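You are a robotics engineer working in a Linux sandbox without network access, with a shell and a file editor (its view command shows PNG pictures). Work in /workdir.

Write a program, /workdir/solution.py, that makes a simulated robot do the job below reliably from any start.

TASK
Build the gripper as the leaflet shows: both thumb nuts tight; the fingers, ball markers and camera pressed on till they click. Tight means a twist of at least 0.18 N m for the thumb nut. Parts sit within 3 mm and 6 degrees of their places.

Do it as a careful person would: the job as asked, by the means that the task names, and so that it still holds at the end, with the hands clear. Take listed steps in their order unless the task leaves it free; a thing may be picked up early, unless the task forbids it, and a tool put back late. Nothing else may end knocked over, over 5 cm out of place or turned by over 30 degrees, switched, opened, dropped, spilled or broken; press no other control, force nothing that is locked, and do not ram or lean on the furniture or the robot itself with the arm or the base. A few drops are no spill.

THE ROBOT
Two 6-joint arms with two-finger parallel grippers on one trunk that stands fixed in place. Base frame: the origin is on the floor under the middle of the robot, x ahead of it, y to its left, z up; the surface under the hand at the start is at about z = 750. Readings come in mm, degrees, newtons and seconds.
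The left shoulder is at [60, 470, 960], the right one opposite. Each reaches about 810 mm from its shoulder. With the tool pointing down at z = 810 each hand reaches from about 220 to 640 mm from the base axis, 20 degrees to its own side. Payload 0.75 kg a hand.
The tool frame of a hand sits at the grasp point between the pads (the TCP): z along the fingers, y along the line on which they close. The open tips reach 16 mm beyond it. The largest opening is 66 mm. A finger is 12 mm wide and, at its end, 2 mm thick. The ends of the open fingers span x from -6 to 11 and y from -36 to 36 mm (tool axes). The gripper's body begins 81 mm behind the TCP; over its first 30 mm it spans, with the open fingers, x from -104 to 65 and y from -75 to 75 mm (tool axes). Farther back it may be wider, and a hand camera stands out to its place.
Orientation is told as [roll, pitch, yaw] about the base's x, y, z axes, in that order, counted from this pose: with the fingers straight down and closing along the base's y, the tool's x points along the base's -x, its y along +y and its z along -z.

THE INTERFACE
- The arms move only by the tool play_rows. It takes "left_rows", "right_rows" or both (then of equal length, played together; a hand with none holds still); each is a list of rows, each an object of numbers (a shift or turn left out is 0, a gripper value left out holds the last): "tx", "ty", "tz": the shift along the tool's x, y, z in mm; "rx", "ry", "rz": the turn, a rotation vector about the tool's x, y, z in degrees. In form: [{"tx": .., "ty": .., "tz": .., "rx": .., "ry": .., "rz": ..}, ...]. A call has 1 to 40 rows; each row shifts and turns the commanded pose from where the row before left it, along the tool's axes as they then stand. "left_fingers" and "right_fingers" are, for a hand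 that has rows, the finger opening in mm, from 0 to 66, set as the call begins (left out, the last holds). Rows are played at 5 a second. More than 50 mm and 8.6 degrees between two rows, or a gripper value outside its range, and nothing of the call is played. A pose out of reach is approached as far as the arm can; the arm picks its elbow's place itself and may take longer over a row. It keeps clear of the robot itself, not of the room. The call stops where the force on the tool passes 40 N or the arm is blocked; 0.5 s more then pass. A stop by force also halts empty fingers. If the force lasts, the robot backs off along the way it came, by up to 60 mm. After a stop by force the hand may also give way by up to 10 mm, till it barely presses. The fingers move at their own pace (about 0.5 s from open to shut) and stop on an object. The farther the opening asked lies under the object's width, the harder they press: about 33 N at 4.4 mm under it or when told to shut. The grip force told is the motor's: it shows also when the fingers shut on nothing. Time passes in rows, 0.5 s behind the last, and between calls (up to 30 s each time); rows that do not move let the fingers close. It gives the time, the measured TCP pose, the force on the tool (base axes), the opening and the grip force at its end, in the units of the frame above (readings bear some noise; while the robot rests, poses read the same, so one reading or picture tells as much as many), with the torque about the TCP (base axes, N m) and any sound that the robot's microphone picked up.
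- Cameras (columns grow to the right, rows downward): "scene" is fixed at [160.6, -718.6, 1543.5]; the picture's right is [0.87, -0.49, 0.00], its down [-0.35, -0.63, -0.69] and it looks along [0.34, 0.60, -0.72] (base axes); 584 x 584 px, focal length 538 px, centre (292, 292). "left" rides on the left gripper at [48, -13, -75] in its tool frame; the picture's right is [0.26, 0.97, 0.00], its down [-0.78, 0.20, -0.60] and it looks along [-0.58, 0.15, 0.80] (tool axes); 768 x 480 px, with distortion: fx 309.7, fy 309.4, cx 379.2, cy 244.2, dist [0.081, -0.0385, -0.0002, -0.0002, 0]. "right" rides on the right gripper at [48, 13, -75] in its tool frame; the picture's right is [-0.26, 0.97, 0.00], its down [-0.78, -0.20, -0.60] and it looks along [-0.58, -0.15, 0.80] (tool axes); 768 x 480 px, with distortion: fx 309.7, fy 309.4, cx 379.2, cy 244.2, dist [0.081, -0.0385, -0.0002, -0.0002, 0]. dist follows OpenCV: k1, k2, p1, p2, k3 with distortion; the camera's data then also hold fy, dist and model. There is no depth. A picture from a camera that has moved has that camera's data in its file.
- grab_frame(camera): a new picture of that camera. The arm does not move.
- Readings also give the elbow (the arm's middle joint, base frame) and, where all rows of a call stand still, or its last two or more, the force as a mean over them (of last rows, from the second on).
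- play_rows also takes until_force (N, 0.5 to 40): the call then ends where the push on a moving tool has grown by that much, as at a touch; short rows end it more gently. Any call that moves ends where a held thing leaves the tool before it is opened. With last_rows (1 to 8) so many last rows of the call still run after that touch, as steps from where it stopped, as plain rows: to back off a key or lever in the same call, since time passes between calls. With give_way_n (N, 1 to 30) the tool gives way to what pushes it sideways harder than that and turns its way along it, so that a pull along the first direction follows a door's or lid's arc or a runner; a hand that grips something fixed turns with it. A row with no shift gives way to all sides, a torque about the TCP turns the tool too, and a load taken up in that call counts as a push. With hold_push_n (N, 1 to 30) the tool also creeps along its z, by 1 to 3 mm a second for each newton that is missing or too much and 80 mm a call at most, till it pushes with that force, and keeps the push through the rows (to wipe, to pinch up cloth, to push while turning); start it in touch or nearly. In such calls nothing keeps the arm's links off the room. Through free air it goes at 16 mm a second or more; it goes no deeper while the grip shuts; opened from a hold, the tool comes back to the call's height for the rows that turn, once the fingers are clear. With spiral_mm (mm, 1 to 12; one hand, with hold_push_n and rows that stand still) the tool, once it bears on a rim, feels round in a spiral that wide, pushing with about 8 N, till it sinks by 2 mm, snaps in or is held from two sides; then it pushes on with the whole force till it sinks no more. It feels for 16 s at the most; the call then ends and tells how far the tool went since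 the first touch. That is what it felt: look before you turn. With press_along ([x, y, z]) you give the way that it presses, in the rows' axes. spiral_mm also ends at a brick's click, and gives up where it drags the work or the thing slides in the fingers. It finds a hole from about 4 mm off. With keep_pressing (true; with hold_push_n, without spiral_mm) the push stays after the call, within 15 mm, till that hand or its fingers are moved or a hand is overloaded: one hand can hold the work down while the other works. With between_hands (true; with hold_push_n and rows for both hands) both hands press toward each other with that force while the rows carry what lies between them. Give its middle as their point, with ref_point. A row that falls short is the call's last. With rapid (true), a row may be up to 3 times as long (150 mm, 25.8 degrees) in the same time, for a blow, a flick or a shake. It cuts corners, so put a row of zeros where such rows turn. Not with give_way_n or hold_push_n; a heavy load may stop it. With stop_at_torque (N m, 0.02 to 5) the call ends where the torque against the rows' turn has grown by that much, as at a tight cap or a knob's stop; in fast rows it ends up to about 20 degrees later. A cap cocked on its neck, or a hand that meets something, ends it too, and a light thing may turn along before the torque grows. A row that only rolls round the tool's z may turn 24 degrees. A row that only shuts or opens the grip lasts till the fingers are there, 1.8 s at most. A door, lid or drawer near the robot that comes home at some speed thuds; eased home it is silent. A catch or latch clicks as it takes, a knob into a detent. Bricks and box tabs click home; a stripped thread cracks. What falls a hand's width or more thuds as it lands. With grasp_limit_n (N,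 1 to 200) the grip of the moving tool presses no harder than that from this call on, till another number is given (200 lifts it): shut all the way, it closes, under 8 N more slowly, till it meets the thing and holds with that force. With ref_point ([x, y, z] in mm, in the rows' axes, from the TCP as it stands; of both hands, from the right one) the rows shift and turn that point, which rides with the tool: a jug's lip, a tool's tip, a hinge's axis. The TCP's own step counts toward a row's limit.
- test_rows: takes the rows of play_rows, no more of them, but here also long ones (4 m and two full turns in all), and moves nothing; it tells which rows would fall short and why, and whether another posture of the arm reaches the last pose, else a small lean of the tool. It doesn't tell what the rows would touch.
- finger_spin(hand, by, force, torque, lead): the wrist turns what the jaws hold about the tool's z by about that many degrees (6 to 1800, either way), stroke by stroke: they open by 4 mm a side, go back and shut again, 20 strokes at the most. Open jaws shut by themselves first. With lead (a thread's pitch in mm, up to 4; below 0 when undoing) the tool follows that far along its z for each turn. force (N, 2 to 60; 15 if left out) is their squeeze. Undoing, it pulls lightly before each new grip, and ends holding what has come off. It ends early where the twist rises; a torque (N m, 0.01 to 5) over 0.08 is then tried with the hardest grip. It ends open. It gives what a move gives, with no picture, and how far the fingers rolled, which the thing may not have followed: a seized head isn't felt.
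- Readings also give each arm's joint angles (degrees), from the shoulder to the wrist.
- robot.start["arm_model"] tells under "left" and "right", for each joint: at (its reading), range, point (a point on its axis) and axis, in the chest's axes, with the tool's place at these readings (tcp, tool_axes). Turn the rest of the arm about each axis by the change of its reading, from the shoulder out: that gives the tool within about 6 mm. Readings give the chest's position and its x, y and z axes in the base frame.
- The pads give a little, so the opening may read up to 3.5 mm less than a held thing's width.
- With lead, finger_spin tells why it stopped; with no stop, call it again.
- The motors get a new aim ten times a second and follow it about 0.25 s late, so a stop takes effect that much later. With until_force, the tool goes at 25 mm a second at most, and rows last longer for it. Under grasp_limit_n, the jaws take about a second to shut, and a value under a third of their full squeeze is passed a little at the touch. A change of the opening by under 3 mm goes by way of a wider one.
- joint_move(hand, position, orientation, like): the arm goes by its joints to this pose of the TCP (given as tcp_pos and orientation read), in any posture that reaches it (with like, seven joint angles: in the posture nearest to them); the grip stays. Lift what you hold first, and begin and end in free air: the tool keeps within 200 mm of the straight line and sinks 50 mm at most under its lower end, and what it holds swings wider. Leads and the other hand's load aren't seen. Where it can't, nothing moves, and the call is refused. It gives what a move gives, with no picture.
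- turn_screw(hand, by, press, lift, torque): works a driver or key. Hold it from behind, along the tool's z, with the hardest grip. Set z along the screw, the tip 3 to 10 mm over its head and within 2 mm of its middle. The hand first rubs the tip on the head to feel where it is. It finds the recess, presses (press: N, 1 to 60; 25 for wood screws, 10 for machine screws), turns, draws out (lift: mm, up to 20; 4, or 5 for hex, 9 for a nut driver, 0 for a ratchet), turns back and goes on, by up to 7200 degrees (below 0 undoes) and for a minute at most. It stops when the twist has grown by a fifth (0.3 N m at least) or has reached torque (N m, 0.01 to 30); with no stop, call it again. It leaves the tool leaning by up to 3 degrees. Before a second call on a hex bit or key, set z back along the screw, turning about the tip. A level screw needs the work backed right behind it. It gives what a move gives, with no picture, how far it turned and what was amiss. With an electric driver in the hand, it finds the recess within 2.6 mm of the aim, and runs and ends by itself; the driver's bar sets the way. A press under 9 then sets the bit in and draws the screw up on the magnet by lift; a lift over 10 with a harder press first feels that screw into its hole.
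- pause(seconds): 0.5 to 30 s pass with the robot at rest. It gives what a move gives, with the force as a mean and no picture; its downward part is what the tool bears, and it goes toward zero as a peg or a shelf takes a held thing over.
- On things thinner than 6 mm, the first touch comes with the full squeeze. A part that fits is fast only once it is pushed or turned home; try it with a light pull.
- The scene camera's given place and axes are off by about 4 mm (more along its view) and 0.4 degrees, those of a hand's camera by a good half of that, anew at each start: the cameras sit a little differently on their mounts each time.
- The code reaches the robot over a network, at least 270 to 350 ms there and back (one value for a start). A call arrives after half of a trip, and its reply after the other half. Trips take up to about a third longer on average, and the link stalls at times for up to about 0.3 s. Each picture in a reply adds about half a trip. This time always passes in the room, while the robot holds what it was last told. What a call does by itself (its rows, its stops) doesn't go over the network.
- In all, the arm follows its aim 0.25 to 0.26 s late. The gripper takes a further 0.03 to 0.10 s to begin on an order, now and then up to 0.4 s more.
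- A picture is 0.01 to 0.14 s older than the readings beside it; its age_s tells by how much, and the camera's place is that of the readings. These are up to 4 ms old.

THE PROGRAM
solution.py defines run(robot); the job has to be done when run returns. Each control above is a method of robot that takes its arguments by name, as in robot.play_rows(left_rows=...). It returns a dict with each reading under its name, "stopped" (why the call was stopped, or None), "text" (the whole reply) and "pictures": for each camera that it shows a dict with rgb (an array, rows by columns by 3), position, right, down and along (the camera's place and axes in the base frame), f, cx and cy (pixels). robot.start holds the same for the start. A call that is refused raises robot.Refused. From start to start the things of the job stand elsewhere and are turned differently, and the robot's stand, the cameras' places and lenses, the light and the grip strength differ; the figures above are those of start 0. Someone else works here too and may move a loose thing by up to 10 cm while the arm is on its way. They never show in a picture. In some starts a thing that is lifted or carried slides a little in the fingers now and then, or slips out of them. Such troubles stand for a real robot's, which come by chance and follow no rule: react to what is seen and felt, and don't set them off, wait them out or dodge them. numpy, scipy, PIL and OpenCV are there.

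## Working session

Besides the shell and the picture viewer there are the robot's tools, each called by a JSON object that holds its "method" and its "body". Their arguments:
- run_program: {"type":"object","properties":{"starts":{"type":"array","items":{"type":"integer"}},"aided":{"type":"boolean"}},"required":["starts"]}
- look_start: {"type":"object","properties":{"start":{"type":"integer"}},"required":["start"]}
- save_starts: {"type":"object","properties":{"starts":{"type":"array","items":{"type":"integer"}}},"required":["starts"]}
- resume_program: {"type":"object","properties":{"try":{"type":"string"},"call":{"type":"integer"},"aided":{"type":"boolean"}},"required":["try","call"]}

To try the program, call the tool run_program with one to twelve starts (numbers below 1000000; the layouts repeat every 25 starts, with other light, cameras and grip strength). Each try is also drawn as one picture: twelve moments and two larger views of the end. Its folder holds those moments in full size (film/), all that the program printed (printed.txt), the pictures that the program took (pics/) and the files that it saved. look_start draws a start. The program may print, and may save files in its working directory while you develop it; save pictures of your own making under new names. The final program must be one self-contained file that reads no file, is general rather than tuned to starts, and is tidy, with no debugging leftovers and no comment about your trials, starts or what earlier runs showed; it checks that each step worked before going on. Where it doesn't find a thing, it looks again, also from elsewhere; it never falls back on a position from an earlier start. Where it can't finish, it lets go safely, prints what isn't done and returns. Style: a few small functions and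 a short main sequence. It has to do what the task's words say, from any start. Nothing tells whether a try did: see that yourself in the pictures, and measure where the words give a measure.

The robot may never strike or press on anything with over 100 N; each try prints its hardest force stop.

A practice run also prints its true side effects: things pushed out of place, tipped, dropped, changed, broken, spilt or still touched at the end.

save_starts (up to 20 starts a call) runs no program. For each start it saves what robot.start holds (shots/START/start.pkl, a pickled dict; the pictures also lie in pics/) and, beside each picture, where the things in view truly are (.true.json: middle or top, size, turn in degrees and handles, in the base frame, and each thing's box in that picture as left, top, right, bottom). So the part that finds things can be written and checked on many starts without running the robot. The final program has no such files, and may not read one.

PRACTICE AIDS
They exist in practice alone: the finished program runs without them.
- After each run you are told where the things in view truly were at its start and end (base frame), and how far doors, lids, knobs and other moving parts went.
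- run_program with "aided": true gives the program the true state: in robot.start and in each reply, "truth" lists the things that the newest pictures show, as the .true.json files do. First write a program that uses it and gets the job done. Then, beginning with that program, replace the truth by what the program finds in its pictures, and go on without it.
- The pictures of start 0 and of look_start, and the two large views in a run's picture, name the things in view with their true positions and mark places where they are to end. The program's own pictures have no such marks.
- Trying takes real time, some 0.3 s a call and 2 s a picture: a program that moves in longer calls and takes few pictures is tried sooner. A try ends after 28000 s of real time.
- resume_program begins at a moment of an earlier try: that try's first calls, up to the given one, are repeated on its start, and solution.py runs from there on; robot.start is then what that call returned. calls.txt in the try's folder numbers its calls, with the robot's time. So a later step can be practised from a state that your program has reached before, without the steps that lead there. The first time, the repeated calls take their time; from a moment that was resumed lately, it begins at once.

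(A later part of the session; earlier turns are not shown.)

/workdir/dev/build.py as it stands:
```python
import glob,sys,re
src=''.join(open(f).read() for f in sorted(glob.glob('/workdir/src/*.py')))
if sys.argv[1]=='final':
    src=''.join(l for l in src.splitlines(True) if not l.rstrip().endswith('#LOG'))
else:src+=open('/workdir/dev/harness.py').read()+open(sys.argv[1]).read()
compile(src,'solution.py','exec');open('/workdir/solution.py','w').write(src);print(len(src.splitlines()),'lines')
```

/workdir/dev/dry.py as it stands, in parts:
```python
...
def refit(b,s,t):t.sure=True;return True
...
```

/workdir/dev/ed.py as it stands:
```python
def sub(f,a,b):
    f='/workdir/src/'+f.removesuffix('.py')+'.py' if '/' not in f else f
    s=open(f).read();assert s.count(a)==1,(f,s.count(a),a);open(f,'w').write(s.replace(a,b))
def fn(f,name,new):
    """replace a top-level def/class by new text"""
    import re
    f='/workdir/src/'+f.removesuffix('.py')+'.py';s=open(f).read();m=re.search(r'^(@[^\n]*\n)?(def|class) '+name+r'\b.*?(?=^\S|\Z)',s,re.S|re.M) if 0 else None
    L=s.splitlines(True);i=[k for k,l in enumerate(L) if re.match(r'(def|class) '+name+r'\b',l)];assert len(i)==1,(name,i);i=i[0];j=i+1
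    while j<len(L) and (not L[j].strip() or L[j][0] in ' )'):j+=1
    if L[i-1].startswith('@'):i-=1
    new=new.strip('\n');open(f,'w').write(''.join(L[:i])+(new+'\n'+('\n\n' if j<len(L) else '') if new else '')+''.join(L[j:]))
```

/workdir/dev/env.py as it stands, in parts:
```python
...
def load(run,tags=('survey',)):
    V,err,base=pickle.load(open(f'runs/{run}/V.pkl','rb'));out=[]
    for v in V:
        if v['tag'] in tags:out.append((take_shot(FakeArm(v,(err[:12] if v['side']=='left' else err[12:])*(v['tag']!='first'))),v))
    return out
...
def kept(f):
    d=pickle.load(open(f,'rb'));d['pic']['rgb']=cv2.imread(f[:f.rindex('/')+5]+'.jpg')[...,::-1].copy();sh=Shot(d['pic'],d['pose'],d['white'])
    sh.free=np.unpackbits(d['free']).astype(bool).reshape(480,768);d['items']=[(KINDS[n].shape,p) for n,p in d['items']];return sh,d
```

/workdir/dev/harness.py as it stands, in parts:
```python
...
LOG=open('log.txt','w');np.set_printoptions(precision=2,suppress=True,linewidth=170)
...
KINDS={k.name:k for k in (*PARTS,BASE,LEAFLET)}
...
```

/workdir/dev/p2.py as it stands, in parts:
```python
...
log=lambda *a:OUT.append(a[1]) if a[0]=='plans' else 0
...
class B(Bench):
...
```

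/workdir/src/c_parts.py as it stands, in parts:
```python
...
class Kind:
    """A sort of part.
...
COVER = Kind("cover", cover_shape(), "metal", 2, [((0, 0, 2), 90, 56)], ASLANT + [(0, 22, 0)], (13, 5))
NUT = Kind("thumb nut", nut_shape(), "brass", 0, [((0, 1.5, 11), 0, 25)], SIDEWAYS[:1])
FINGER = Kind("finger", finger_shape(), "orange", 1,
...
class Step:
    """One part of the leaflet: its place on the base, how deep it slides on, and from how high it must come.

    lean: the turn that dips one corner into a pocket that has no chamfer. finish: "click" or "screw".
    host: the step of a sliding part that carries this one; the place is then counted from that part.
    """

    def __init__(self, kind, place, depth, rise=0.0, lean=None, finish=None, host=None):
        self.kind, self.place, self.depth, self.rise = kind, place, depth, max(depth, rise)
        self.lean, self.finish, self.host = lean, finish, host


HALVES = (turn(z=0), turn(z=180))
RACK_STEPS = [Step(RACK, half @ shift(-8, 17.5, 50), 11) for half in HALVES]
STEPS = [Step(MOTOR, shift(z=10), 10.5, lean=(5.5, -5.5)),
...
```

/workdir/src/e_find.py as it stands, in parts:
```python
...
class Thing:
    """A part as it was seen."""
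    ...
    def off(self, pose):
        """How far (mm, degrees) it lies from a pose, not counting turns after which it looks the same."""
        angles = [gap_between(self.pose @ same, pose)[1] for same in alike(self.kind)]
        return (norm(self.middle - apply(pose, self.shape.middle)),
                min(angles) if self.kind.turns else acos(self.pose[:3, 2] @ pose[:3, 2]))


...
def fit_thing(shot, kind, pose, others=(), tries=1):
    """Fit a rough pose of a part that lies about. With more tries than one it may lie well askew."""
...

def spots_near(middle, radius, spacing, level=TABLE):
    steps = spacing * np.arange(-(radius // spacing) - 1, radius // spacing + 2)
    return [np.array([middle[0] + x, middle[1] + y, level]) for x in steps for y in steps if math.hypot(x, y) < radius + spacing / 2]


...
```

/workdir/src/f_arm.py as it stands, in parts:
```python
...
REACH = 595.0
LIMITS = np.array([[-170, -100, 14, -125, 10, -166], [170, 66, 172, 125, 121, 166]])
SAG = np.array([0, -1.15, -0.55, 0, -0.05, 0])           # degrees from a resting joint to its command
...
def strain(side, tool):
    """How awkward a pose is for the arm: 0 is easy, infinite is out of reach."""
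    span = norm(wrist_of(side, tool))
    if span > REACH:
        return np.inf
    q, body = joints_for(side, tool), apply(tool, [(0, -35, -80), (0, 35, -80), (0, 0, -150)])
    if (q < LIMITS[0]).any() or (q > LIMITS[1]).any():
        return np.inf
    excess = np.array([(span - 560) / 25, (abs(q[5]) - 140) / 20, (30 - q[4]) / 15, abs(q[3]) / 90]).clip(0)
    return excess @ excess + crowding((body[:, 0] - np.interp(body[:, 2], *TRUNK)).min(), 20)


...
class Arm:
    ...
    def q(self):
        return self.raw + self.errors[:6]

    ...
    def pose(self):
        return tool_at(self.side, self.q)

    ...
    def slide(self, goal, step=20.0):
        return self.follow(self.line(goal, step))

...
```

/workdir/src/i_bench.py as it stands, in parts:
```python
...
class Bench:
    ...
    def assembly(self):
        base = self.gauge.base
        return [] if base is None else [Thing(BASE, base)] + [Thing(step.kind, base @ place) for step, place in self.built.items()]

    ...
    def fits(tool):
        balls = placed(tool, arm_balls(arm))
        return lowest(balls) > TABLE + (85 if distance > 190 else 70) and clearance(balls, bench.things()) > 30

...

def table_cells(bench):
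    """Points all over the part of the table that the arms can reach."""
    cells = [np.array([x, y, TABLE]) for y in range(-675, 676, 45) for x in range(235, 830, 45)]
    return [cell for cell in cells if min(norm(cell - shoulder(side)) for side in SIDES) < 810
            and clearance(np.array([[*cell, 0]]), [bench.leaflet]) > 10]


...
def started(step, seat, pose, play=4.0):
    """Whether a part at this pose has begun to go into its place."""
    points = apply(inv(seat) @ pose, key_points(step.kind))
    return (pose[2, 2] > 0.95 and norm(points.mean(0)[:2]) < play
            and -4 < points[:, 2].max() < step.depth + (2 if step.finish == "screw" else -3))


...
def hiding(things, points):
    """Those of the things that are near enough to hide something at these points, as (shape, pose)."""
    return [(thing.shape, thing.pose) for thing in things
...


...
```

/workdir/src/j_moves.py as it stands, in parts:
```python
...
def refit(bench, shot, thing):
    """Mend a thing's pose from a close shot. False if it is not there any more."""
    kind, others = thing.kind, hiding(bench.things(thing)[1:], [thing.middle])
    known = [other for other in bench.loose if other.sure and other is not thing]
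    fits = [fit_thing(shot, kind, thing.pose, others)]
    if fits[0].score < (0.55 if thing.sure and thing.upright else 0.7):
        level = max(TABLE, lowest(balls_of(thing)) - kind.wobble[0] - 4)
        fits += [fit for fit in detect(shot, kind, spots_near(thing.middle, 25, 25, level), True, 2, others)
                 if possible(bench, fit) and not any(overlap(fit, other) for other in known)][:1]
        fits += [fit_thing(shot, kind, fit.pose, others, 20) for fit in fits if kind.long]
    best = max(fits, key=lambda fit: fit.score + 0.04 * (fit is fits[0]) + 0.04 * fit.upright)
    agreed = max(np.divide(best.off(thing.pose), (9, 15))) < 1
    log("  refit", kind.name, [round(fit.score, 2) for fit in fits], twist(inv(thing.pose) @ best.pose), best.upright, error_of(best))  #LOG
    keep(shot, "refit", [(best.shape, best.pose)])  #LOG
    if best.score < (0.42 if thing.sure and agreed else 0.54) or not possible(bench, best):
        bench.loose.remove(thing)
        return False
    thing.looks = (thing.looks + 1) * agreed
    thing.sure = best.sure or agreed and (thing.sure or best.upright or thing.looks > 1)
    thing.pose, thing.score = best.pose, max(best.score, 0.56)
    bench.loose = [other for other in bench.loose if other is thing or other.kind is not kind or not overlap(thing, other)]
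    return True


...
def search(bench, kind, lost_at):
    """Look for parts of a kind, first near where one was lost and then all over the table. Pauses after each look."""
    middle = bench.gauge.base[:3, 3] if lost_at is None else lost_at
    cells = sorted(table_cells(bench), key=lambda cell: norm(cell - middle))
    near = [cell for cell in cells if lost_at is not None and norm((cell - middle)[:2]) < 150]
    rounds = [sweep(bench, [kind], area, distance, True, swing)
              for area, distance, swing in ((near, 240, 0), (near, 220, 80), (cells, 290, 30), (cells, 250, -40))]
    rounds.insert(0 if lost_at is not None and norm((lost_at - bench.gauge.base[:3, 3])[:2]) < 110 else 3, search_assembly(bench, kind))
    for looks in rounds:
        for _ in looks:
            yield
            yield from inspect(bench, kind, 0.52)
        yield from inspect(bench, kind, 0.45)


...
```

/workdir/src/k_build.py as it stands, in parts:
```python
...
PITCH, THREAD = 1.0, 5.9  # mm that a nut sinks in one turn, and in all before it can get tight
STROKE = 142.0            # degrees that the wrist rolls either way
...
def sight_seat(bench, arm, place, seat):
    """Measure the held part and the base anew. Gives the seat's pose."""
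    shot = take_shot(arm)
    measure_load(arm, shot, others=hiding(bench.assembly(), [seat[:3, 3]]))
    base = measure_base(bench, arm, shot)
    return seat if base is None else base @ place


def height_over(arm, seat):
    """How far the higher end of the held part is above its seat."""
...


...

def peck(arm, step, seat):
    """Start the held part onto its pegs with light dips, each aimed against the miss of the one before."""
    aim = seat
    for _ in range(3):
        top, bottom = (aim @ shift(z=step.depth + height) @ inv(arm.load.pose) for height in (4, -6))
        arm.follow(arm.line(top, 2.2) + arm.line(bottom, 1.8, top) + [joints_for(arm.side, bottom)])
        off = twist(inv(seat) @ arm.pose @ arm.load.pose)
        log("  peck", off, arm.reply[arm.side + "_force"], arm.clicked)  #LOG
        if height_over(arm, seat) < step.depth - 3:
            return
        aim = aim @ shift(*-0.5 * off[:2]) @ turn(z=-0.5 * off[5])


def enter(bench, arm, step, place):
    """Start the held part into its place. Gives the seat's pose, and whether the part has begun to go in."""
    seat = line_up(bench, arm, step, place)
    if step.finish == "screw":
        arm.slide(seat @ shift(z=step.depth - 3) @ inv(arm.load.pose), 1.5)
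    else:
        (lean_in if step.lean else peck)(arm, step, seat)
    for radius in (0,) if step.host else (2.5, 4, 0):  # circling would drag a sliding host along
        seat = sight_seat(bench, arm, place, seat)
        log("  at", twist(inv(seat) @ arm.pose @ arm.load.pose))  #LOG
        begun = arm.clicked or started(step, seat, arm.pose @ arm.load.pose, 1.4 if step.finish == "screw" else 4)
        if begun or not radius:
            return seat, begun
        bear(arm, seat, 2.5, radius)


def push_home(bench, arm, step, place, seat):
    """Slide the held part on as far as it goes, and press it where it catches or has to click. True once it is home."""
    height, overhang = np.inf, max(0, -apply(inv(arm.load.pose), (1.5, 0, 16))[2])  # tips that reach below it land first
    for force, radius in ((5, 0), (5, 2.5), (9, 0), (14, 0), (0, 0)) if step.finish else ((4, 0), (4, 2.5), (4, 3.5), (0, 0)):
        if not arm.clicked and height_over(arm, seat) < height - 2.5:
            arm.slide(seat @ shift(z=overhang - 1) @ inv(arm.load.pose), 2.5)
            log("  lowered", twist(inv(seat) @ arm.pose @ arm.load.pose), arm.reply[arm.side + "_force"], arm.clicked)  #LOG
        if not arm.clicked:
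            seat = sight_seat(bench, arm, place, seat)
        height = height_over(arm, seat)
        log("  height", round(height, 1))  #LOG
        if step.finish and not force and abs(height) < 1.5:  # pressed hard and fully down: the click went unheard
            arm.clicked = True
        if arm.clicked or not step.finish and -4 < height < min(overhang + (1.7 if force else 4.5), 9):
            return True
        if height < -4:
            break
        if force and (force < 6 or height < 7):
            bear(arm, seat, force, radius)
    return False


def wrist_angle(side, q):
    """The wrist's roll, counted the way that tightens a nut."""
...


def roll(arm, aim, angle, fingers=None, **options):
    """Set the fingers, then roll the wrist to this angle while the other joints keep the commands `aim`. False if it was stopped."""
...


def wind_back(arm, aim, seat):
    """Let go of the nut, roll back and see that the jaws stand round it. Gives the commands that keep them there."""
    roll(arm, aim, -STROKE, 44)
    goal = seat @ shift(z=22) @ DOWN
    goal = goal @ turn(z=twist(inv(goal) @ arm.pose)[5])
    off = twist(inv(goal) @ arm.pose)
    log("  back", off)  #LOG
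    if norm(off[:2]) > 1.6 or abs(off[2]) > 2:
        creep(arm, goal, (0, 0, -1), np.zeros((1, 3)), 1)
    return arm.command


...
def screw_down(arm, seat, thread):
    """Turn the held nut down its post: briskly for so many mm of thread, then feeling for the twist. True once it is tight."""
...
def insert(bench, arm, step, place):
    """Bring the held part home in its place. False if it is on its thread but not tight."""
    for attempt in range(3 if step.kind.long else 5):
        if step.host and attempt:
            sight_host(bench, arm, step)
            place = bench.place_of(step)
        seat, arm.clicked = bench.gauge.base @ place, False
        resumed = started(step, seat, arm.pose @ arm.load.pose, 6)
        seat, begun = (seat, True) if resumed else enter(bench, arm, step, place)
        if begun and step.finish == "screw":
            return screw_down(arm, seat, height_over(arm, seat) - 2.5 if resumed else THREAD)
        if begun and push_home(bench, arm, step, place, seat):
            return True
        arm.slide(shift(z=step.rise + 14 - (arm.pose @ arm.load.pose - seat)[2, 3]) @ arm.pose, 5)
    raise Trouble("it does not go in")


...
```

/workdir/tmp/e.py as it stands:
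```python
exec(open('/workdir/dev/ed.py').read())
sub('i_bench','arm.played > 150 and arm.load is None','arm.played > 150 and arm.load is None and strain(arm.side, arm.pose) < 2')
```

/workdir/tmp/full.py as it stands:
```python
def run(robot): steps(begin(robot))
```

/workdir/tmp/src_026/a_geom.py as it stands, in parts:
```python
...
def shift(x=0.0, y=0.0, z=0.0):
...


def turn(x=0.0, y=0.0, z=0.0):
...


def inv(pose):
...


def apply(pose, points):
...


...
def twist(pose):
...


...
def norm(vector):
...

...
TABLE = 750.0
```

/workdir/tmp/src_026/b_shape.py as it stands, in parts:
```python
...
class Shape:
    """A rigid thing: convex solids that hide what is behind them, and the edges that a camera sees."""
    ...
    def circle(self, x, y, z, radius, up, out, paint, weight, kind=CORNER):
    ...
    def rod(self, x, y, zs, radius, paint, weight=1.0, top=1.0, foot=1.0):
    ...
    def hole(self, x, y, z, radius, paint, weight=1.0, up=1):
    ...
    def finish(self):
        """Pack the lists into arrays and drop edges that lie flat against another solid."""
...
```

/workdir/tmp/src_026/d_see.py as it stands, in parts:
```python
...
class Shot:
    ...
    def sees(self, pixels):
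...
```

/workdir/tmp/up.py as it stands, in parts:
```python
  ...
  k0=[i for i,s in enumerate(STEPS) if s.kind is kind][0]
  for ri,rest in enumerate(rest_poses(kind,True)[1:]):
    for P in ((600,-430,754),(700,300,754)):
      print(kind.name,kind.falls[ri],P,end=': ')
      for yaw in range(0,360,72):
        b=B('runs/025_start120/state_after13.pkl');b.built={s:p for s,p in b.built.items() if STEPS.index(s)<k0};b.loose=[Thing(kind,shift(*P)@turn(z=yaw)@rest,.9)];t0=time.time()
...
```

View /workdir/tmp/a.png

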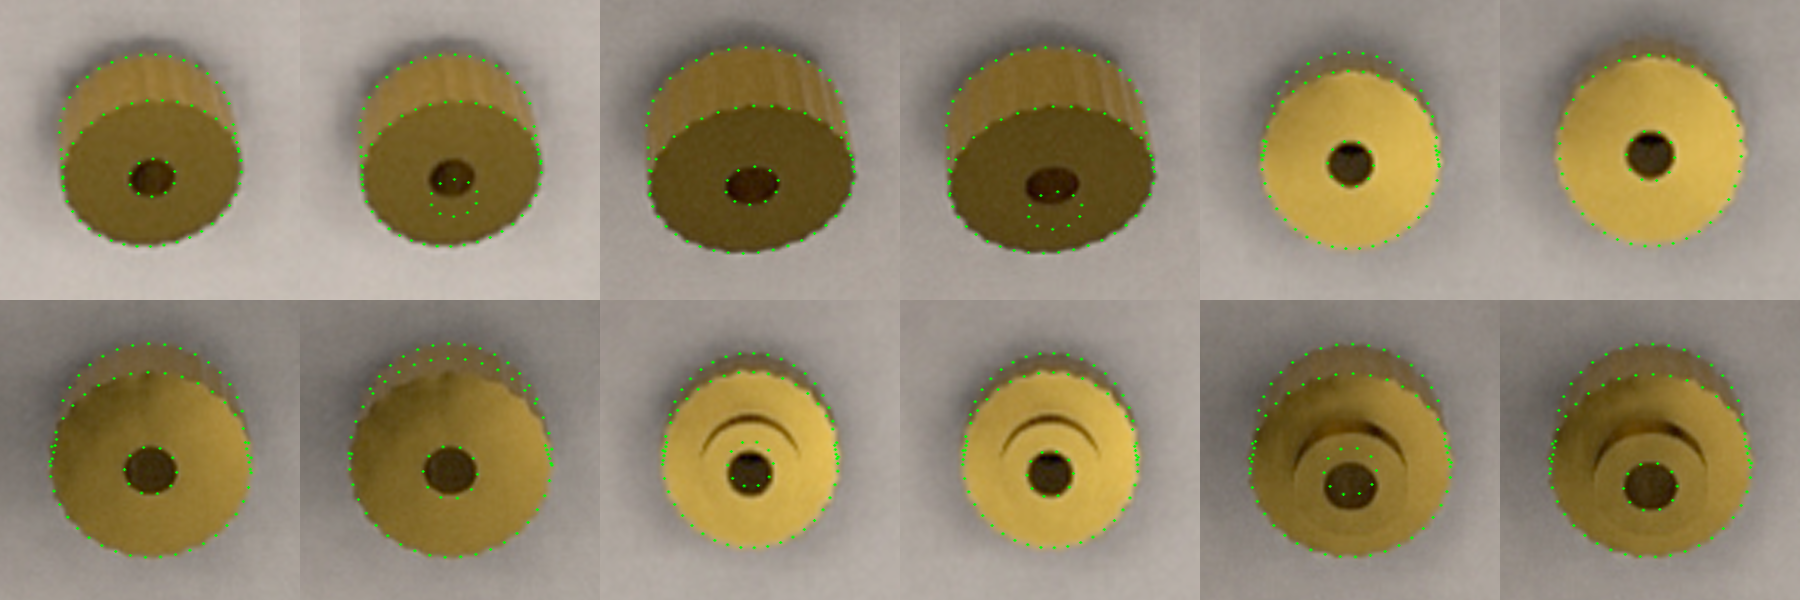

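```bash
cd /workdir && cp -r src tmp/src_028 && cat > tmp/e1.py <<'E'
exec(open('/workdir/dev/ed.py').read())
sub('f_arm','[170, 66, 172, 125, 121, 166]','[170, 68.6, 172, 125, 121, 166]')
sub('f_arm','excess = np.array([(span - 560) / 25, ','excess = np.array([(span - 560) / 25, (q[1] - 66) / 0.7, ')
sub('c_parts','''    host: the step of a sliding part that carries this one; the place is then counted from that part.
''','''    host: the step of a sliding part that carries this one; the place is then counted from that part.
    rim: the height above the place that the fingertips must not go below.
''')
sub('c_parts','''finish=None, host=None):''','''finish=None, host=None, rim=0.0):''')
sub('c_parts','''self.lean, self.finish, self.host = lean, finish, host''','''self.lean, self.finish, self.host, self.rim = lean, finish, host, rim''')
sub('c_parts','''shift(-8, 17.5, 50), 11) for''','''shift(-8, 17.5, 50), 11, rim=12.5) for''')
sub('k_build','''max(0, -apply(inv(arm.load.pose), (1.5, 0, 16))[2])  # tips that reach below it land first''','''max(0, step.rim - apply(inv(arm.load.pose), (1.5, 0, 16))[2])  # it drops the rest of the way''')
sub('j_moves','''    best = max(fits, key=lambda fit: fit.score + 0.04 * (fit is fits[0]) + 0.04 * fit.upright)
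''','''    if kind is NUT and abs(thing.pose[2, 2]) > 0.9:  # it looks much the same upside down
        fits.append(fit_thing(shot, kind, thing.pose @ shift(z=kind.shape.high[2]) @ turn(x=180), others))
    best = max(fits, key=lambda fit: fit.score + 0.04 * (fit is fits[0]) + 0.04 * fit.upright)
    if best.upright and not kind.long:  # one view tells depth poorly, but nothing stands inside the table
        ray = shot.pose[:3, 3] - best.middle
        best.pose = shift(*ray / ray[2] * max(0, TABLE - 5 - best.pose[2, 3])) @ best.pose
''')
sub('j_moves','cells = sorted(table_cells(bench), key','cells = sorted(table_cells(bench, 190), key')
sub('i_bench','''def table_cells(bench):
    """Points all over the part of the table that the arms can reach."""
    cells = [np.array([x, y, TABLE]) for y in range(-675, 676, 45) for x in range(235, 830, 45)]''','''def table_cells(bench, nearest=235):
    """Points all over the part of the table that the arms can reach."""
    cells = [np.array([x, y, TABLE]) for y in range(-675, 676, 45) for x in range(nearest, 830, 45)]''')
sub('k_build','''    aim = seat
    for _ in range(3):
        top, bottom = (aim @ shift(z=step.depth + height) @ inv(arm.load.pose) for height in (4, -6))''','''    aim, threaded = seat, step.finish == "screw"
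    for _ in range(3):
        top, bottom = (aim @ shift(z=step.depth + height) @ inv(arm.load.pose) for height in (4, -3 if threaded else -6))''')
sub('k_build','''        if height_over(arm, seat) < step.depth - 3:
            return
        aim =''','''        if height_over(arm, seat) < step.depth - 3 or threaded and norm(off[:2]) < thread_play(arm, seat):
            return
        aim =''')
sub('k_build','''def peck(arm, step, seat):''','''def thread_play(arm, seat):
    """How far beside its post the held nut may seem and yet be on it; the lower it has sunk, the farther."""
    return np.clip(8.5 - height_over(arm, seat), 0.6, 1.6)


def peck(arm, step, seat):''')
sub('k_build','''    if step.finish == "screw":
        arm.slide(seat @ shift(z=step.depth - 3) @ inv(arm.load.pose), 1.5)
    else:
        (lean_in if step.lean else peck)(arm, step, seat)
''','''    (lean_in if step.lean else peck)(arm, step, seat)
''')
sub('k_build','''1.4 if step.finish == "screw" else 4)''','''thread_play(arm, seat) if step.finish == "screw" else 4)''')
sub('k_build','''def wind_back(arm, aim, seat):''','''def catch_thread(bench, arm, step, place, play):
    """Give the held nut half a turn and see that it stays on its post. If it does not, turn it back."""
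    aim = arm.command
    start = wrist_angle(arm.side, aim)
    roll(arm, aim, min(STROKE, start + 180), stop_at_torque=0.3)
    seat = sight_seat(bench, arm, place, None)
    log("  catch", seat is not None and twist(inv(seat) @ arm.pose @ arm.load.pose))  #LOG
    if seat is None or started(step, seat, arm.pose @ arm.load.pose, play):
        return True
    roll(arm, aim, start - 30)
    return False


def wind_back(arm, aim, seat):''')
sub('k_build','''        if begun and step.finish == "screw":
            return screw_down(arm, seat, height_over(arm, seat) - 2.5 if resumed else THREAD)
        if begun and push_home(bench, arm, step, place, seat):
            return True
''','''        if begun and step.finish == "screw":
            if resumed or catch_thread(bench, arm, step, place, 2.2 + 0.5 * attempt):
                return screw_down(arm, seat, height_over(arm, seat) - 2.5 if resumed else THREAD - PITCH / 2)
        elif begun and push_home(bench, arm, step, place, seat):
            return True
''')
sub('k_build','''"""Measure the held part and the base anew. Gives the seat's pose."""''','''"""Measure the held part and the base anew. Gives the seat's pose, or `seat` if the base is not seen."""''')
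sub('k_build','''hiding(bench.assembly(), [seat[:3, 3]]))
    base = measure_base''','''hiding(bench.assembly(), [apply(bench.gauge.base, place[:3, 3])]))
    base = measure_base''')
E
python tmp/e1.py && grep -n "def rod" -A22 src/b_shape.py && grep -n "def hole" -A8 src/b_shape.py; python dev/p2.py runs/028_start320/state_after11.pkl
```

```text
58:    def rod(self, x, y, zs, radius, paint, weight=1.0, top=1.0, foot=1.0):
59-        self.solid((x - radius, y - radius, zs[0]), (x + radius, y + radius, zs[1]), True)
60-        self.circle(x, y, zs[1], radius, 1, 1, paint, weight * top)
61-        self.circle(x, y, zs[0], radius, -1, 1, paint, weight * foot)
62-        for ends in (zs, zs[::-1]):
63-            self.line((x, y, ends[0]), (x, y, ends[1]), (0, 0, 0), (0, 0, 0), radius, paint, weight, ROUND)
64-        for angle in np.arange(8) * np.pi / 4:
65-            out = np.array([np.cos(angle), np.sin(angle), 0])
66-            self.spot((x, y, zs[1]) + 0.75 * radius * out, (0, 0, 1), paint)
67-            self.spot((x, y, zs[0]) + 0.75 * radius * out, (0, 0, -1), paint)
68-            self.spot((x, y, np.mean(zs)) + radius * out, out, paint)
69-
70-    def peg(self, x, y, zs, radius, tip, paint, weight=1.0):
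71-        """A rod whose last 3 mm taper to the radius `tip`."""
72-        self.rod(x, y, (zs[0], zs[1] - 3), radius, paint, weight, top=0)
73-        self.solid((x - tip, y - tip, zs[1] - 3), (x + tip, y + tip, zs[1]), True)
74-        self.circle(x, y, zs[1], tip, 1, 1, paint, weight)
75-
76-    def square_peg(self, x, y, zs, half, tip, paint):
77-        self.box((x - half, x + half), (y - half, y + half), (zs[0], zs[1] - 3), paint, 0.5)
78-        self.box((x - tip, x + tip), (y - tip, y + tip), (zs[1] - 0.6, zs[1]), paint, foot=0, spots=False)
79-
80-    def ball(self, z, radius, paint, weight=1.0):
87:    def hole(self, x, y, z, radius, paint, weight=1.0, up=1):
88-        self.circle(x, y, z, radius, up, -1, paint, weight, RIM)
89-
90-    def window(self, xs, ys, z, paint, weight=1.0, up=1):
91-        for k, inward in ((0, 1), (1, -1)):
92-            self.line((xs[k], ys[0], z), (xs[k], ys[1], z), (0, 0, up), (inward, 0, 0), 0, paint, weight, RIM)
93-            self.line((xs[0], ys[k], z), (xs[1], ys[k], z), (0, 0, up), (0, inward, 0), 0, paint, weight, RIM)
94-
95-    def finish(self):
runs/028_start320/state_after11.pkl marker r-60/12>420,-140 r-20/4 | camera r-10/3 | 
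```

```bash
cd /workdir && sed 's/^names=.*/names=sys.argv[1].split(",");NUT.falls=[(90,0,0),(180,0,0)]/; s/((600,-430,754),(700,300,754))/((600,-430,752),(305,-286,750))/' tmp/up.py > tmp/up2.py && timeout 250 python tmp/up2.py nut
```

```text
thumb nut (90, 0, 0) (600, -430, 752): r-50/5>U  | r-90/12>L r-50/4>U (13s) | r-90/12>L r-50/4>U (14s) | r-50/5>U  | r-50/7>U (7s) | 
thumb nut (90, 0, 0) (305, -286, 750): r-50/5>U (7s) | r-50/4>U  | r-50/4>U  | r-50/4>U  | r-80/12>L r-50/4>U (17s) | 
thumb nut (180, 0, 0) (600, -430, 752): NONE(7s) | NONE(7s) | NONE(7s) | NONE(7s) | NONE(7s) | 
thumb nut (180, 0, 0) (305, -286, 750): NONE(13s) | NONE(11s) | NONE(12s) | NONE(13s) | NONE(13s) | 
```

```bash
cd /workdir && cat > tmp/e2.py <<'E'
exec(open('/workdir/dev/ed.py').read())
sub('c_parts','[((0, 1.5, 11), 0, 25)]','[((0, 1.5, 11), 0, 25), ((0, 1.5, 5), 0, 25)]')
E
python tmp/e2.py; sed -i 's/range(0,360,72)/(0,)/; s/enumerate(rest_poses(kind,True)\[1:\])/list(enumerate(rest_poses(kind,True)[1:]))[1:]/; s/((600,-430,752),(305,-286,750))/((600,-430,752),(305,-286,747),(500,200,750))/' tmp/up2.py; timeout 250 python tmp/up2.py nut
```

```text
thumb nut (180, 0, 0) (600, -430, 752): r-140/20>L r-50/10>U (41s) | 
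thumb nut (180, 0, 0) (305, -286, 747): r-140/19>L r-50/10>U (55s) | 
thumb nut (180, 0, 0) (500, 200, 750): l-140/19>L l50/6>U (45s) | 
```

```bash
cd /workdir && cat > tmp/n2.py <<'E'
exec(open('/workdir/dev/env.py').read())
def ns(w):
    shape = Shape(2)
    shape.rod(0, 0, (0, 4), 7, "brass", 0)
    shape.circle(0,0,0,7,-1,1,"brass",w)
    shape.rod(0, 0, (4, 14), 12.5, "brass")
    shape.hole(0, 0, 14, 3.25, "metal")
    shape.hole(0, 0, 0, 3.25, "metal", up=-1)
    return shape.finish()
K={w:Kind('n',ns(w),'brass',0,[]) for w in (0,0.3,0.6)}
flip=shift(z=14)@turn(x=180)
R={w:[] for w in K}
for f in sorted(glob.glob('runs/02[68]_start*/k/*_refit.pkl')):
    if not 300<int(f.split('/')[-1][:4])<700: continue
    d=pickle.load(open(f,'rb'))
    if d['items'][0][0]!='thumb nut':continue
    sh,d=kept(f);p=d['items'][0][1]
    if p[2,2]<.9:continue
    T=[t for t in d['truth'] if t['name']=='thumb nut'];t=min(T,key=lambda t:norm(np.array(t['centre'])-p[:3,3])) if T else {}
    row=[]
    for w,k in K.items():
        a,b=fit_thing(sh,k,p),fit_thing(sh,k,p@flip);R[w].append((b.score-a.score,a.score,(t.get('tilt') or 0)>90,f[5:24]))
for w in K:
    up=sorted([r for r in R[w] if not r[2]])[::-1]
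    print(w,len(up),'mean score %.3f'%np.mean([r[1] for r in up]),'upright max',[(round(r[0],2),r[3][9:]) for r in up[:6]],'down',[round(r[0],2) for r in R[w] if r[2]])
E
timeout 280 python tmp/n2.py
```

```text
0 143 mean score 0.742 upright max [(np.float64(0.16), '315/k/0442'), (np.float64(0.14), '207/k/0315'), (np.float64(0.13), '201/k/0361'), (np.float64(0.13), '212/k/0340'), (np.float64(0.12), '216/k/0423'), (np.float64(0.12), '214/k/0407')] down [np.float64(0.1), np.float64(0.14), np.float64(0.1), np.float64(0.13)]
0.3 143 mean score 0.742 upright max [(np.float64(0.08), '315/k/0442'), (np.float64(0.06), '201/k/0361'), (np.float64(0.06), '212/k/0340'), (np.float64(0.04), '207/k/0315'), (np.float64(0.03), '214/k/0407'), (np.float64(0.03), '207/k/0393')] down [np.float64(0.05), np.float64(0.1), np.float64(0.05), np.float64(0.09)]
0.6 143 mean score 0.741 upright max [(np.float64(0.02), '315/k/0442'), (np.float64(-0.01), '212/k/0340'), (np.float64(-0.01), '201/k/0361'), (np.float64(-0.01), '313/k/0401'), (np.float64(-0.04), '214/k/0407'), (np.float64(-0.04), '207/k/0315')] down [np.float64(0.01), np.float64(0.07), np.float64(0.0), np.float64(0.05)]
```

```bash
cd /workdir && sed -n 1,45p src/d_see.py && cat > tmp/n3.py <<'E'
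exec(open('/workdir/dev/env.py').read())
def ring(shot,pose):
    radii, angles = np.meshgrid(np.arange(5, 10.5, 0.4), np.radians(np.arange(0, 360, 10)))
    pixels = shot.pixels(apply(inv(shot.pose) @ pose, np.dstack([radii * np.cos(angles), radii * np.sin(angles), 14 + 0 * radii])))
    light = cv2.remap(shot.smooth[..., 0], pixels.astype(np.float32), None, cv2.INTER_LINEAR)
    dips = np.minimum(np.maximum.accumulate(light, 1), np.maximum.accumulate(light[:, ::-1], 1)[:, ::-1])
    ok=shot.sees(pixels).all(1)
    return np.sort((1-light/dips).max(1)*ok)[-7], norm(shot.pose[:3,3]-pose[:3,3])
R=[]
for f in sorted(glob.glob('runs/02[4568]_start*/k/*_refit.pkl')):
    if not 250<int(f.split('/')[-1][:4])<900: continue
    d=pickle.load(open(f,'rb'))
    if d['items'][0][0]!='thumb nut':continue
    sh,d=kept(f);p=d['items'][0][1]
    if p[2,2]<.9:continue
    T=[t for t in d['truth'] or [] if t['name']=='thumb nut'];t=min(T,key=lambda t:norm(np.array(t['centre'])-p[:3,3])) if T else {}
    R.append((*[round(float(v),2) for v in ring(sh,p)],t.get('tilt') or 0,f[5:24]))
print(len(R));[print(r) for r in sorted(R)[::-1][:16]];print([r for r in R if r[2]>90])
E
timeout 280 python tmp/n3.py
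```

```text
# ---------------------------------------------------------------- seeing

# For each paint: the mix of the (logarithmic) colour channels that is higher on it than around it.
PAINT_MIX = np.array([[0, 0, 0], [-0.6, -0.6, -0.6], [0, 0, 0], [0.6, 0.6, -1.2], [1.3, -0.3, -1], [1.6, -0.8, -0.8],
                      [-1.3, 0, 1.3], [-1.4, 2.4, -1]], np.float32)


class Shot:
    """A hand camera's picture without its distortion, and the camera's pose."""

    def __init__(self, picture, pose, white=None):
        self.pose, self.cues = pose, {}
        self.focal = np.array([picture["f"], picture.get("fy", picture["f"])])
        self.centre = np.array([picture["cx"], picture["cy"]], float)
        matrix = np.array([[self.focal[0], 0, self.centre[0]], [0, self.focal[1], self.centre[1]], [0, 0, 1]])
        size = picture["rgb"].shape[1::-1]
        maps = cv2.initUndistortRectifyMap(matrix, np.array(picture.get("dist", [0] * 5), float), None, matrix, size, cv2.CV_32FC1)
        self.rgb = cv2.remap(picture["rgb"].astype(np.float32), *maps, cv2.INTER_CUBIC, borderMode=cv2.BORDER_REPLICATE).clip(0, 255)
        self.smooth = cv2.GaussianBlur(self.rgb, (0, 0), 0.6)
        self.free = (maps[0] > 3) & (maps[0] < size[0] - 4) & (maps[1] > 3) & (maps[1] < size[1] - 4)
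        self.free[:3] = self.free[-3:] = self.free[:, :3] = self.free[:, -3:] = False
        grey = self.smooth.mean(2)
        self.grain = max(0.5, 1.5 * float(np.median(np.abs(np.diff(grey[::4], axis=1)))))
        self.white = np.median(self.smooth[grey >= np.percentile(grey, 65)], axis=0) if white is None else white

    def pixels(self, points):
        """Pixels of points given in the camera's axes."""
        return points[..., :2] / np.maximum(points[..., 2:], 1.0) * self.focal + self.centre

    def sees(self, pixels):
        column = pixels[..., 0].round().clip(0, self.free.shape[1] - 1).astype(int)
        row = pixels[..., 1].round().clip(0, self.free.shape[0] - 1).astype(int)
        return self.free[row, column]

    def cover(self, points, margin):
        """Mark the outline of these points (camera's axes) as hidden."""
        mask = np.zeros(self.free.shape, np.uint8)
        hull = cv2.convexHull(self.pixels(points[points[:, 2] > 4]).round().astype(np.int32))
        cv2.fillConvexPoly(mask, hull, 1)
        cv2.polylines(mask, [hull], True, 1, 2 * margin)
        self.free &= mask == 0


def outline(shot, shape, pose, others=(), every=1, whole=False):
    """The edge points of a shape that the shot should show: points, pixels, outward normals, paints, weights."""
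360
(0.5, 202.8, 180, '024_start6/k/0634_0')
(0.39, 175.8, 180, '028_start321/k/0435')
(0.39, 126.15, 180, '028_start321/k/0439')
(0.34, 127.12, 180, '028_start321/k/0614')
(0.32, 169.65, 180, '024_start6/k/0399_0')
(0.28, 178.7, 180, '028_start321/k/0610')
(0.1, 125.84, 0, '026_start214/k/0340')
(0.09, 119.01, 0, '024_start9/k/0326_0')
(0.08, 166.77, 0, '025_start119/k/0389')
(0.08, 126.22, 0, '026_start205/k/0389')
(0.08, 126.11, 0, '025_start119/k/0394')
(0.08, 126.09, 0, '025_start117/k/0430')
(0.08, 124.59, 0, '024_start10/k/0534_')
(0.08, 123.64, 0, '026_start205/k/0466')
(0.08, 121.38, 0, '025_start111/k/0408')
(0.07, 126.82, 0, '026_start205/k/0447')
[(0.32, 169.65, 180, '024_start6/k/0399_0'), (0.07, 122.26, 180, '024_start6/k/0403_0'), (0.5, 202.8, 180, '024_start6/k/0634_0'), (0.39, 175.8, 180, '028_start321/k/0435'), (0.39, 126.15, 180, '028_start321/k/0439'), (0.28, 178.7, 180, '028_start321/k/0610'), (0.34, 127.12, 180, '028_start321/k/0614')]
```

```bash
cd /workdir && cat > tmp/e3.py <<'E'
exec(open('/workdir/dev/ed.py').read())
sub('j_moves','''    if kind is NUT and abs(thing.pose[2, 2]) > 0.9:  # it looks much the same upside down
        fits.append(fit_thing(shot, kind, thing.pose @ shift(z=kind.shape.high[2]) @ turn(x=180), others))
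''','')
sub('j_moves','''    if best.upright and not kind.long:  # one view''','''    if kind is NUT and best.upright and shows_boss(shot, best.pose):
        best = fit_thing(shot, kind, best.pose @ shift(z=18) @ turn(x=180), others)
    if best.upright and not kind.long:  # one view''')
sub('e_find','''def spots_near(middle''','''def shows_boss(shot, pose):
    """Whether a nut that seems upright lies upside down: its boss then draws a dark arc on the flat face."""
    radii, angles = np.meshgrid(np.arange(5, 10.5, 0.4), np.radians(np.arange(0, 360, 10)))
    face = np.dstack([radii * np.cos(angles), radii * np.sin(angles), np.full_like(radii, NUT.shape.high[2])])
    pixels = shot.pixels(apply(inv(shot.pose) @ pose, face))
    light = cv2.remap(shot.smooth[..., 0], pixels.astype(np.float32), None, cv2.INTER_LINEAR)
    beside = np.minimum(np.maximum.accumulate(light, 1), np.maximum.accumulate(light[:, ::-1], 1)[:, ::-1])
    return ((light < 0.8 * beside).any(1) & shot.sees(pixels).all(1)).sum() > 6


def spots_near(middle''')
E
python tmp/e3.py; cat > tmp/n4.py <<'E'
exec(open('/workdir/dev/p2.py').read().split('for r in sys.argv')[0])
print(NUT.shape.high)
for f in sorted(glob.glob('runs/028_start321/k/04[0-3]*_refit.pkl'))+sorted(glob.glob('runs/028_start318/k/02[5-7]*_refit.pkl')):
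    sh,d=kept(f);b=B('runs/028_start321/state_after6.pkl');k=KINDS[[n for n,k in KINDS.items() if k.shape is d['items'][0][0]][0]]
    th=Thing(k,d['items'][0][1],.8);b.loose=[th];ok=refit(b,sh,th);print(f[-20:],k.name,ok,th.sure,round(th.score,2),th.pose[2,2].round(2),th.middle,th.pose[2,3].round(1))
E
python tmp/n4.py; python dev/build.py tmp/full.py; cat dev/dry.py | head -60; timeout 200 python dev/dry.py runs/024_start3/state_survey.pkl | tail -20
```

```text
[12.5 12.5 14. ]
2282 lines
# kinematic dry run: no pictures, ideal world
exec(open('/workdir/dev/env.py').read())
V=int(os.environ.get('V',0));T=[0]
log=lambda *a:print(f'{T[0]:.0f}',*a) if V or a[0] in('TROUBLE',) else 0
truth_of=error_of=lambda *a:''
class Fake:
    class Refused(Exception):pass
    def __init__(s,d):
        s.cmd={k:np.array(v['command']) for k,v in d['arms'].items()};s.q={k:v-SAG for k,v in s.cmd.items()};s.gap={k:66. for k in SIDES};s.b=None;s.turned=0;s.start=s.reply()
    def reply(s,stopped=None,text=''):
        r=dict(stopped=stopped,text=text,clock=T[0])
        for k in SIDES:
            P=tool_at(k,s.q[k]);r[k+'_tcp_pos']=P[:3,3];r[k+'_orientation']=Rotation.from_matrix((P@DOWN)[:3,:3]).as_euler('xyz',degrees=True)
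            r[k+'_finger_gap']=s.gap[k];r[k+'_force']=[0,0,0];r[k+'_ft_torque']=[0,0,0.12+0.0125*max(0,s.turned-2160)]
        return r
    def play_rows(s,**o):
        k='left' if 'left_rows' in o else 'right';rows=o[k+'_rows'];assert 0<len(rows)<=40;P=tool_at(k,s.cmd[k]);stop=None;text=''
        if k+'_fingers' in o:s.gap[k]=o[k+'_fingers'] or s.width
        for r in rows:
            t=[r[n] for n in('tx','ty','tz','rx','ry','rz')];assert norm(t[:3])<50 and (norm(t[3:])<8.6 or norm(t[:5])==0 and abs(t[5])<=24),t
            P=P@untwist(t);T[0]+=.2;c=joints_for(k,P)-SAG;s.q[k]=np.clip(s.q[k],c-FRICTION,c+FRICTION)
            if s.step is not None and s.step.finish=='screw' and s.b.arms[k].load is None and s.gap[k]<26:
                s.turned+=t[5]
                if s.turned>2185 and 'stop_at_torque' in o:stop='torque';break
        T[0]+=1;s.cmd[k]=joints_for(k,P);a=s.b.arms[k]
        if a.load is not None and a.load.kind in(FINGER,MARKER,CAMERA) and s.step is not None:
            if norm((inv(s.b.gauge.base@s.b.place_of(s.step))@tool_at(k,s.q[k]+a.errors[:6])@a.load.pose)[:3,3])<2:text='heard: snap'
        return s.reply(stop,text)
    def joint_move(s,hand,position,orientation,like):s.cmd[hand]=np.delete(like,2);s.q[hand]=s.cmd[hand]-SAG;T[0]+=3;return s.reply()
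def take_shot(arm):T[0]+=.6;return 1
measure_load=lambda *a,**k:True
measure_base=lambda b,*a,**k:b.gauge.base
settle_base=lambda *a:True
def refit(b,s,t):t.sure=True;return True
fit_in_place=lambda *a:(.9,np.eye(4))
notice=lambda *a:0
best_fit=lambda sh,m,prior,*a,**k:(prior[0],.9,0)
outline=lambda *a:(np.ones((20,3))*99,)
in_sight=lambda *a:True
_grip=grip
def grip(b,p):b.robot.width=p.grasp.width;b.robot.turned=0;_grip(b,p)
_choose=choose
def choose(b,k):p,s=_choose(b,k);b.robot.step=s;return p,s
for path in sys.argv[1:]:
    d=pickle.load(open(path,'rb'));R=Fake(d);R.step=None;b=R.b=Bench.__new__(Bench);b.robot=R;b.gauge=Gauge();b.gauge.__dict__.update(d['gauge']);th=lambda t:t and Thing(KINDS[t[0]],t[1],t[2])
    b.leaflet=th(d['leaflet']);b.loose=[th(t) for t in d['loose']];b.built={};b.lost_at=None;b.moves=0;b.base_lost=False;b.arms={};T[0]=0
    for s,v in d['arms'].items():
        a=Arm.__new__(Arm);a.robot,a.side,a.errors=R,s,b.gauge.errors[b.gauge.share(s)];a.clicked=False;a.played=0;a.origin=None;a.__dict__.update(v);a.sag=SAG;a.note(R.start);b.arms[s]=a
    try:
        persist(b,'base',lambda a:bring_base_near(b,a));print(round(T[0]),end=' ')
        for s in STEPS:persist(b,s.kind.name,lambda _:build(b,s.kind));print(s.kind.name,round(T[0]),end=' | ',flush=True)
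    except Trouble as e:print(e)
    finish(b);print('cpu',time.process_time())
38 motor 98 | driver board 146 | deck 194 | pinion 286 | rack 330 | rack 374 | cover 432 | thumb nut 621 | thumb nut 794 | finger 841 | finger 891 | ball marker 929 | ball marker 972 | camera 1015 | The gripper is built.
cpu 18.194234696
Traceback (most recent call last):
  File "/workdir/tmp/n4.py", line 5, in <module>
    th=Thing(k,d['items'][0][1],.8);b.loose=[th];ok=refit(b,sh,th);print(f[-20:],k.name,ok,th.sure,round(th.score,2),th.pose[2,2].round(2),th.middle,th.pose[2,3].round(1))
                                                    ~~~~~^^^^^^^^^
  File "src/j_moves.py", line 57, in refit
    log("  refit", kind.name, [round(fit.score, 2) for fit in fits], twist(inv(thing.pose) @ best.pose), best.upright, error_of(best))  #LOG
                                                                                                                       ^^^^^^^^
NameError: name 'error_of' is not defined
```

```bash
cd /workdir && cat > tmp/e4.py <<'E'
exec(open('/workdir/dev/ed.py').read())
fn('k_build','catch_thread','''def catch_thread(bench, arm, step, place, seat, play):
    """Give the held nut half a turn, and turn it back unless it stays on its post. Gives the seat's pose, and whether it does."""
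    aim = arm.command
    start = wrist_angle(arm.side, aim)
    roll(arm, aim, min(STROKE, start + 180), stop_at_torque=0.3)
    seen = sight_seat(bench, arm, place, seat)
    log("  catch", seen is not seat, twist(inv(seen) @ arm.pose @ arm.load.pose))  #LOG
    caught = seen is seat or started(step, seen, arm.pose @ arm.load.pose, play)
    if not caught:
        roll(arm, aim, start - 30)
    return seen, caught
''')
sub('k_build','''        if begun and step.finish == "screw":
            if resumed or catch_thread(bench, arm, step, place, 2.2 + 0.5 * attempt):
                return screw_down(arm, seat, height_over(arm, seat) - 2.5 if resumed else THREAD - PITCH / 2)
        elif begun and push_home''','''        if begun and step.finish == "screw" and not resumed:
            seat, begun = catch_thread(bench, arm, step, place, seat, 2.2 + 0.5 * attempt)
        if begun and step.finish == "screw":
            return screw_down(arm, seat, height_over(arm, seat) - 2.5 if resumed else THREAD - PITCH / 2)
        if begun and push_home''')
sub('k_build','''hiding(bench.assembly(), [apply(bench.gauge.base, place[:3, 3])]))
    base = measure_base''','''hiding(bench.assembly(), [seat[:3, 3]]))
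    base = measure_base''')
E
python tmp/e4.py; sed -i '2i error_of=lambda *a:0' tmp/n4.py; python tmp/n4.py; grep -h "Error" runs/02[5-8]_start*/log.txt | sort | uniq -c; python dev/build.py tmp/full.py;  timeout 200 python dev/dry.py runs/024_start3/state_survey.pkl | tail -3; sed -n '/^def catch_thread/,/^def wind_back/p' src/k_build.py; cat dev/build.py; sed -n 1,20p src/a_geom.py
```

```text
[12.5 12.5 14. ]
/0406_0189_refit.pkl thumb nut True True 0.84 1.0 [ 686.68 -317.03  754.36] 747.4
/0409_0190_refit.pkl thumb nut True True 0.82 1.0 [ 686.72 -316.96  754.05] 747.1
/0422_0193_refit.pkl thumb nut True True 0.75 1.0 [ 293.31 -245.89  757.53] 750.5
/0425_0194_refit.pkl thumb nut True True 0.74 1.0 [ 292.98 -245.66  757.04] 750.0
/0435_0196_refit.pkl thumb nut True True 0.83 -1.0 [ 307.11 -285.52  756.47] 763.5
/0439_0197_refit.pkl thumb nut True True 0.79 -1.0 [ 306.86 -285.22  757.24] 764.2
/0256_0126_refit.pkl rack True True 0.75 1.0 [ 708.72 -361.29  766.42] 745.8
/0260_0127_refit.pkl rack True True 0.62 1.0 [ 709.46 -361.03  765.65] 745.0
/0275_0130_refit.pkl rack True True 0.56 1.0 [ 320.09 -245.52  765.65] 745.0
/0278_0131_refit.pkl rack True True 0.56 1.0 [ 319.56 -245.19  765.65] 745.0
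      6     if CLOCK[0]>CAP[0]:CAP[0]=1e9;raise TimeoutError('cap')
     14 KeyError: <<run_path>.Step object at 0x7fd8220702d0>
      6 TimeoutError: cap
2283 lines
38 motor 98 | driver board 146 | deck 194 | pinion 286 | rack 330 | rack 374 | cover 432 | thumb nut 621 | thumb nut 794 | finger 841 | finger 891 | ball marker 929 | ball marker 972 | camera 1015 | The gripper is built.
cpu 17.844160676
def catch_thread(bench, arm, step, place, seat, play):
    """Give the held nut half a turn, and turn it back unless it stays on its post. Gives the seat's pose, and whether it does."""
    aim = arm.command
    start = wrist_angle(arm.side, aim)
    roll(arm, aim, min(STROKE, start + 180), stop_at_torque=0.3)
    seen = sight_seat(bench, arm, place, seat)
    log("  catch", seen is not seat, twist(inv(seen) @ arm.pose @ arm.load.pose))  #LOG
    caught = seen is seat or started(step, seen, arm.pose @ arm.load.pose, play)
    if not caught:
        roll(arm, aim, start - 30)
    return seen, caught


def wind_back(arm, aim, seat):
import glob,sys,re
src=''.join(open(f).read() for f in sorted(glob.glob('/workdir/src/*.py')))
if sys.argv[1]=='final':
    src=''.join(l for l in src.splitlines(True) if not l.rstrip().endswith('#LOG'))
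else:src+=open('/workdir/dev/harness.py').read()+open(sys.argv[1]).read()
compile(src,'solution.py','exec');open('/workdir/solution.py','w').write(src);print(len(src.splitlines()),'lines')
import contextlib
import functools
import itertools
import math
import re

import cv2
import numpy as np
from scipy.spatial.transform import Rotation

# ---------------------------------------------------------------- poses (4 x 4 matrices; mm and degrees)


def shift(x=0.0, y=0.0, z=0.0):
    pose = np.eye(4)
    pose[:3, 3] = x, y, z
    return pose


def turn(x=0.0, y=0.0, z=0.0):
```

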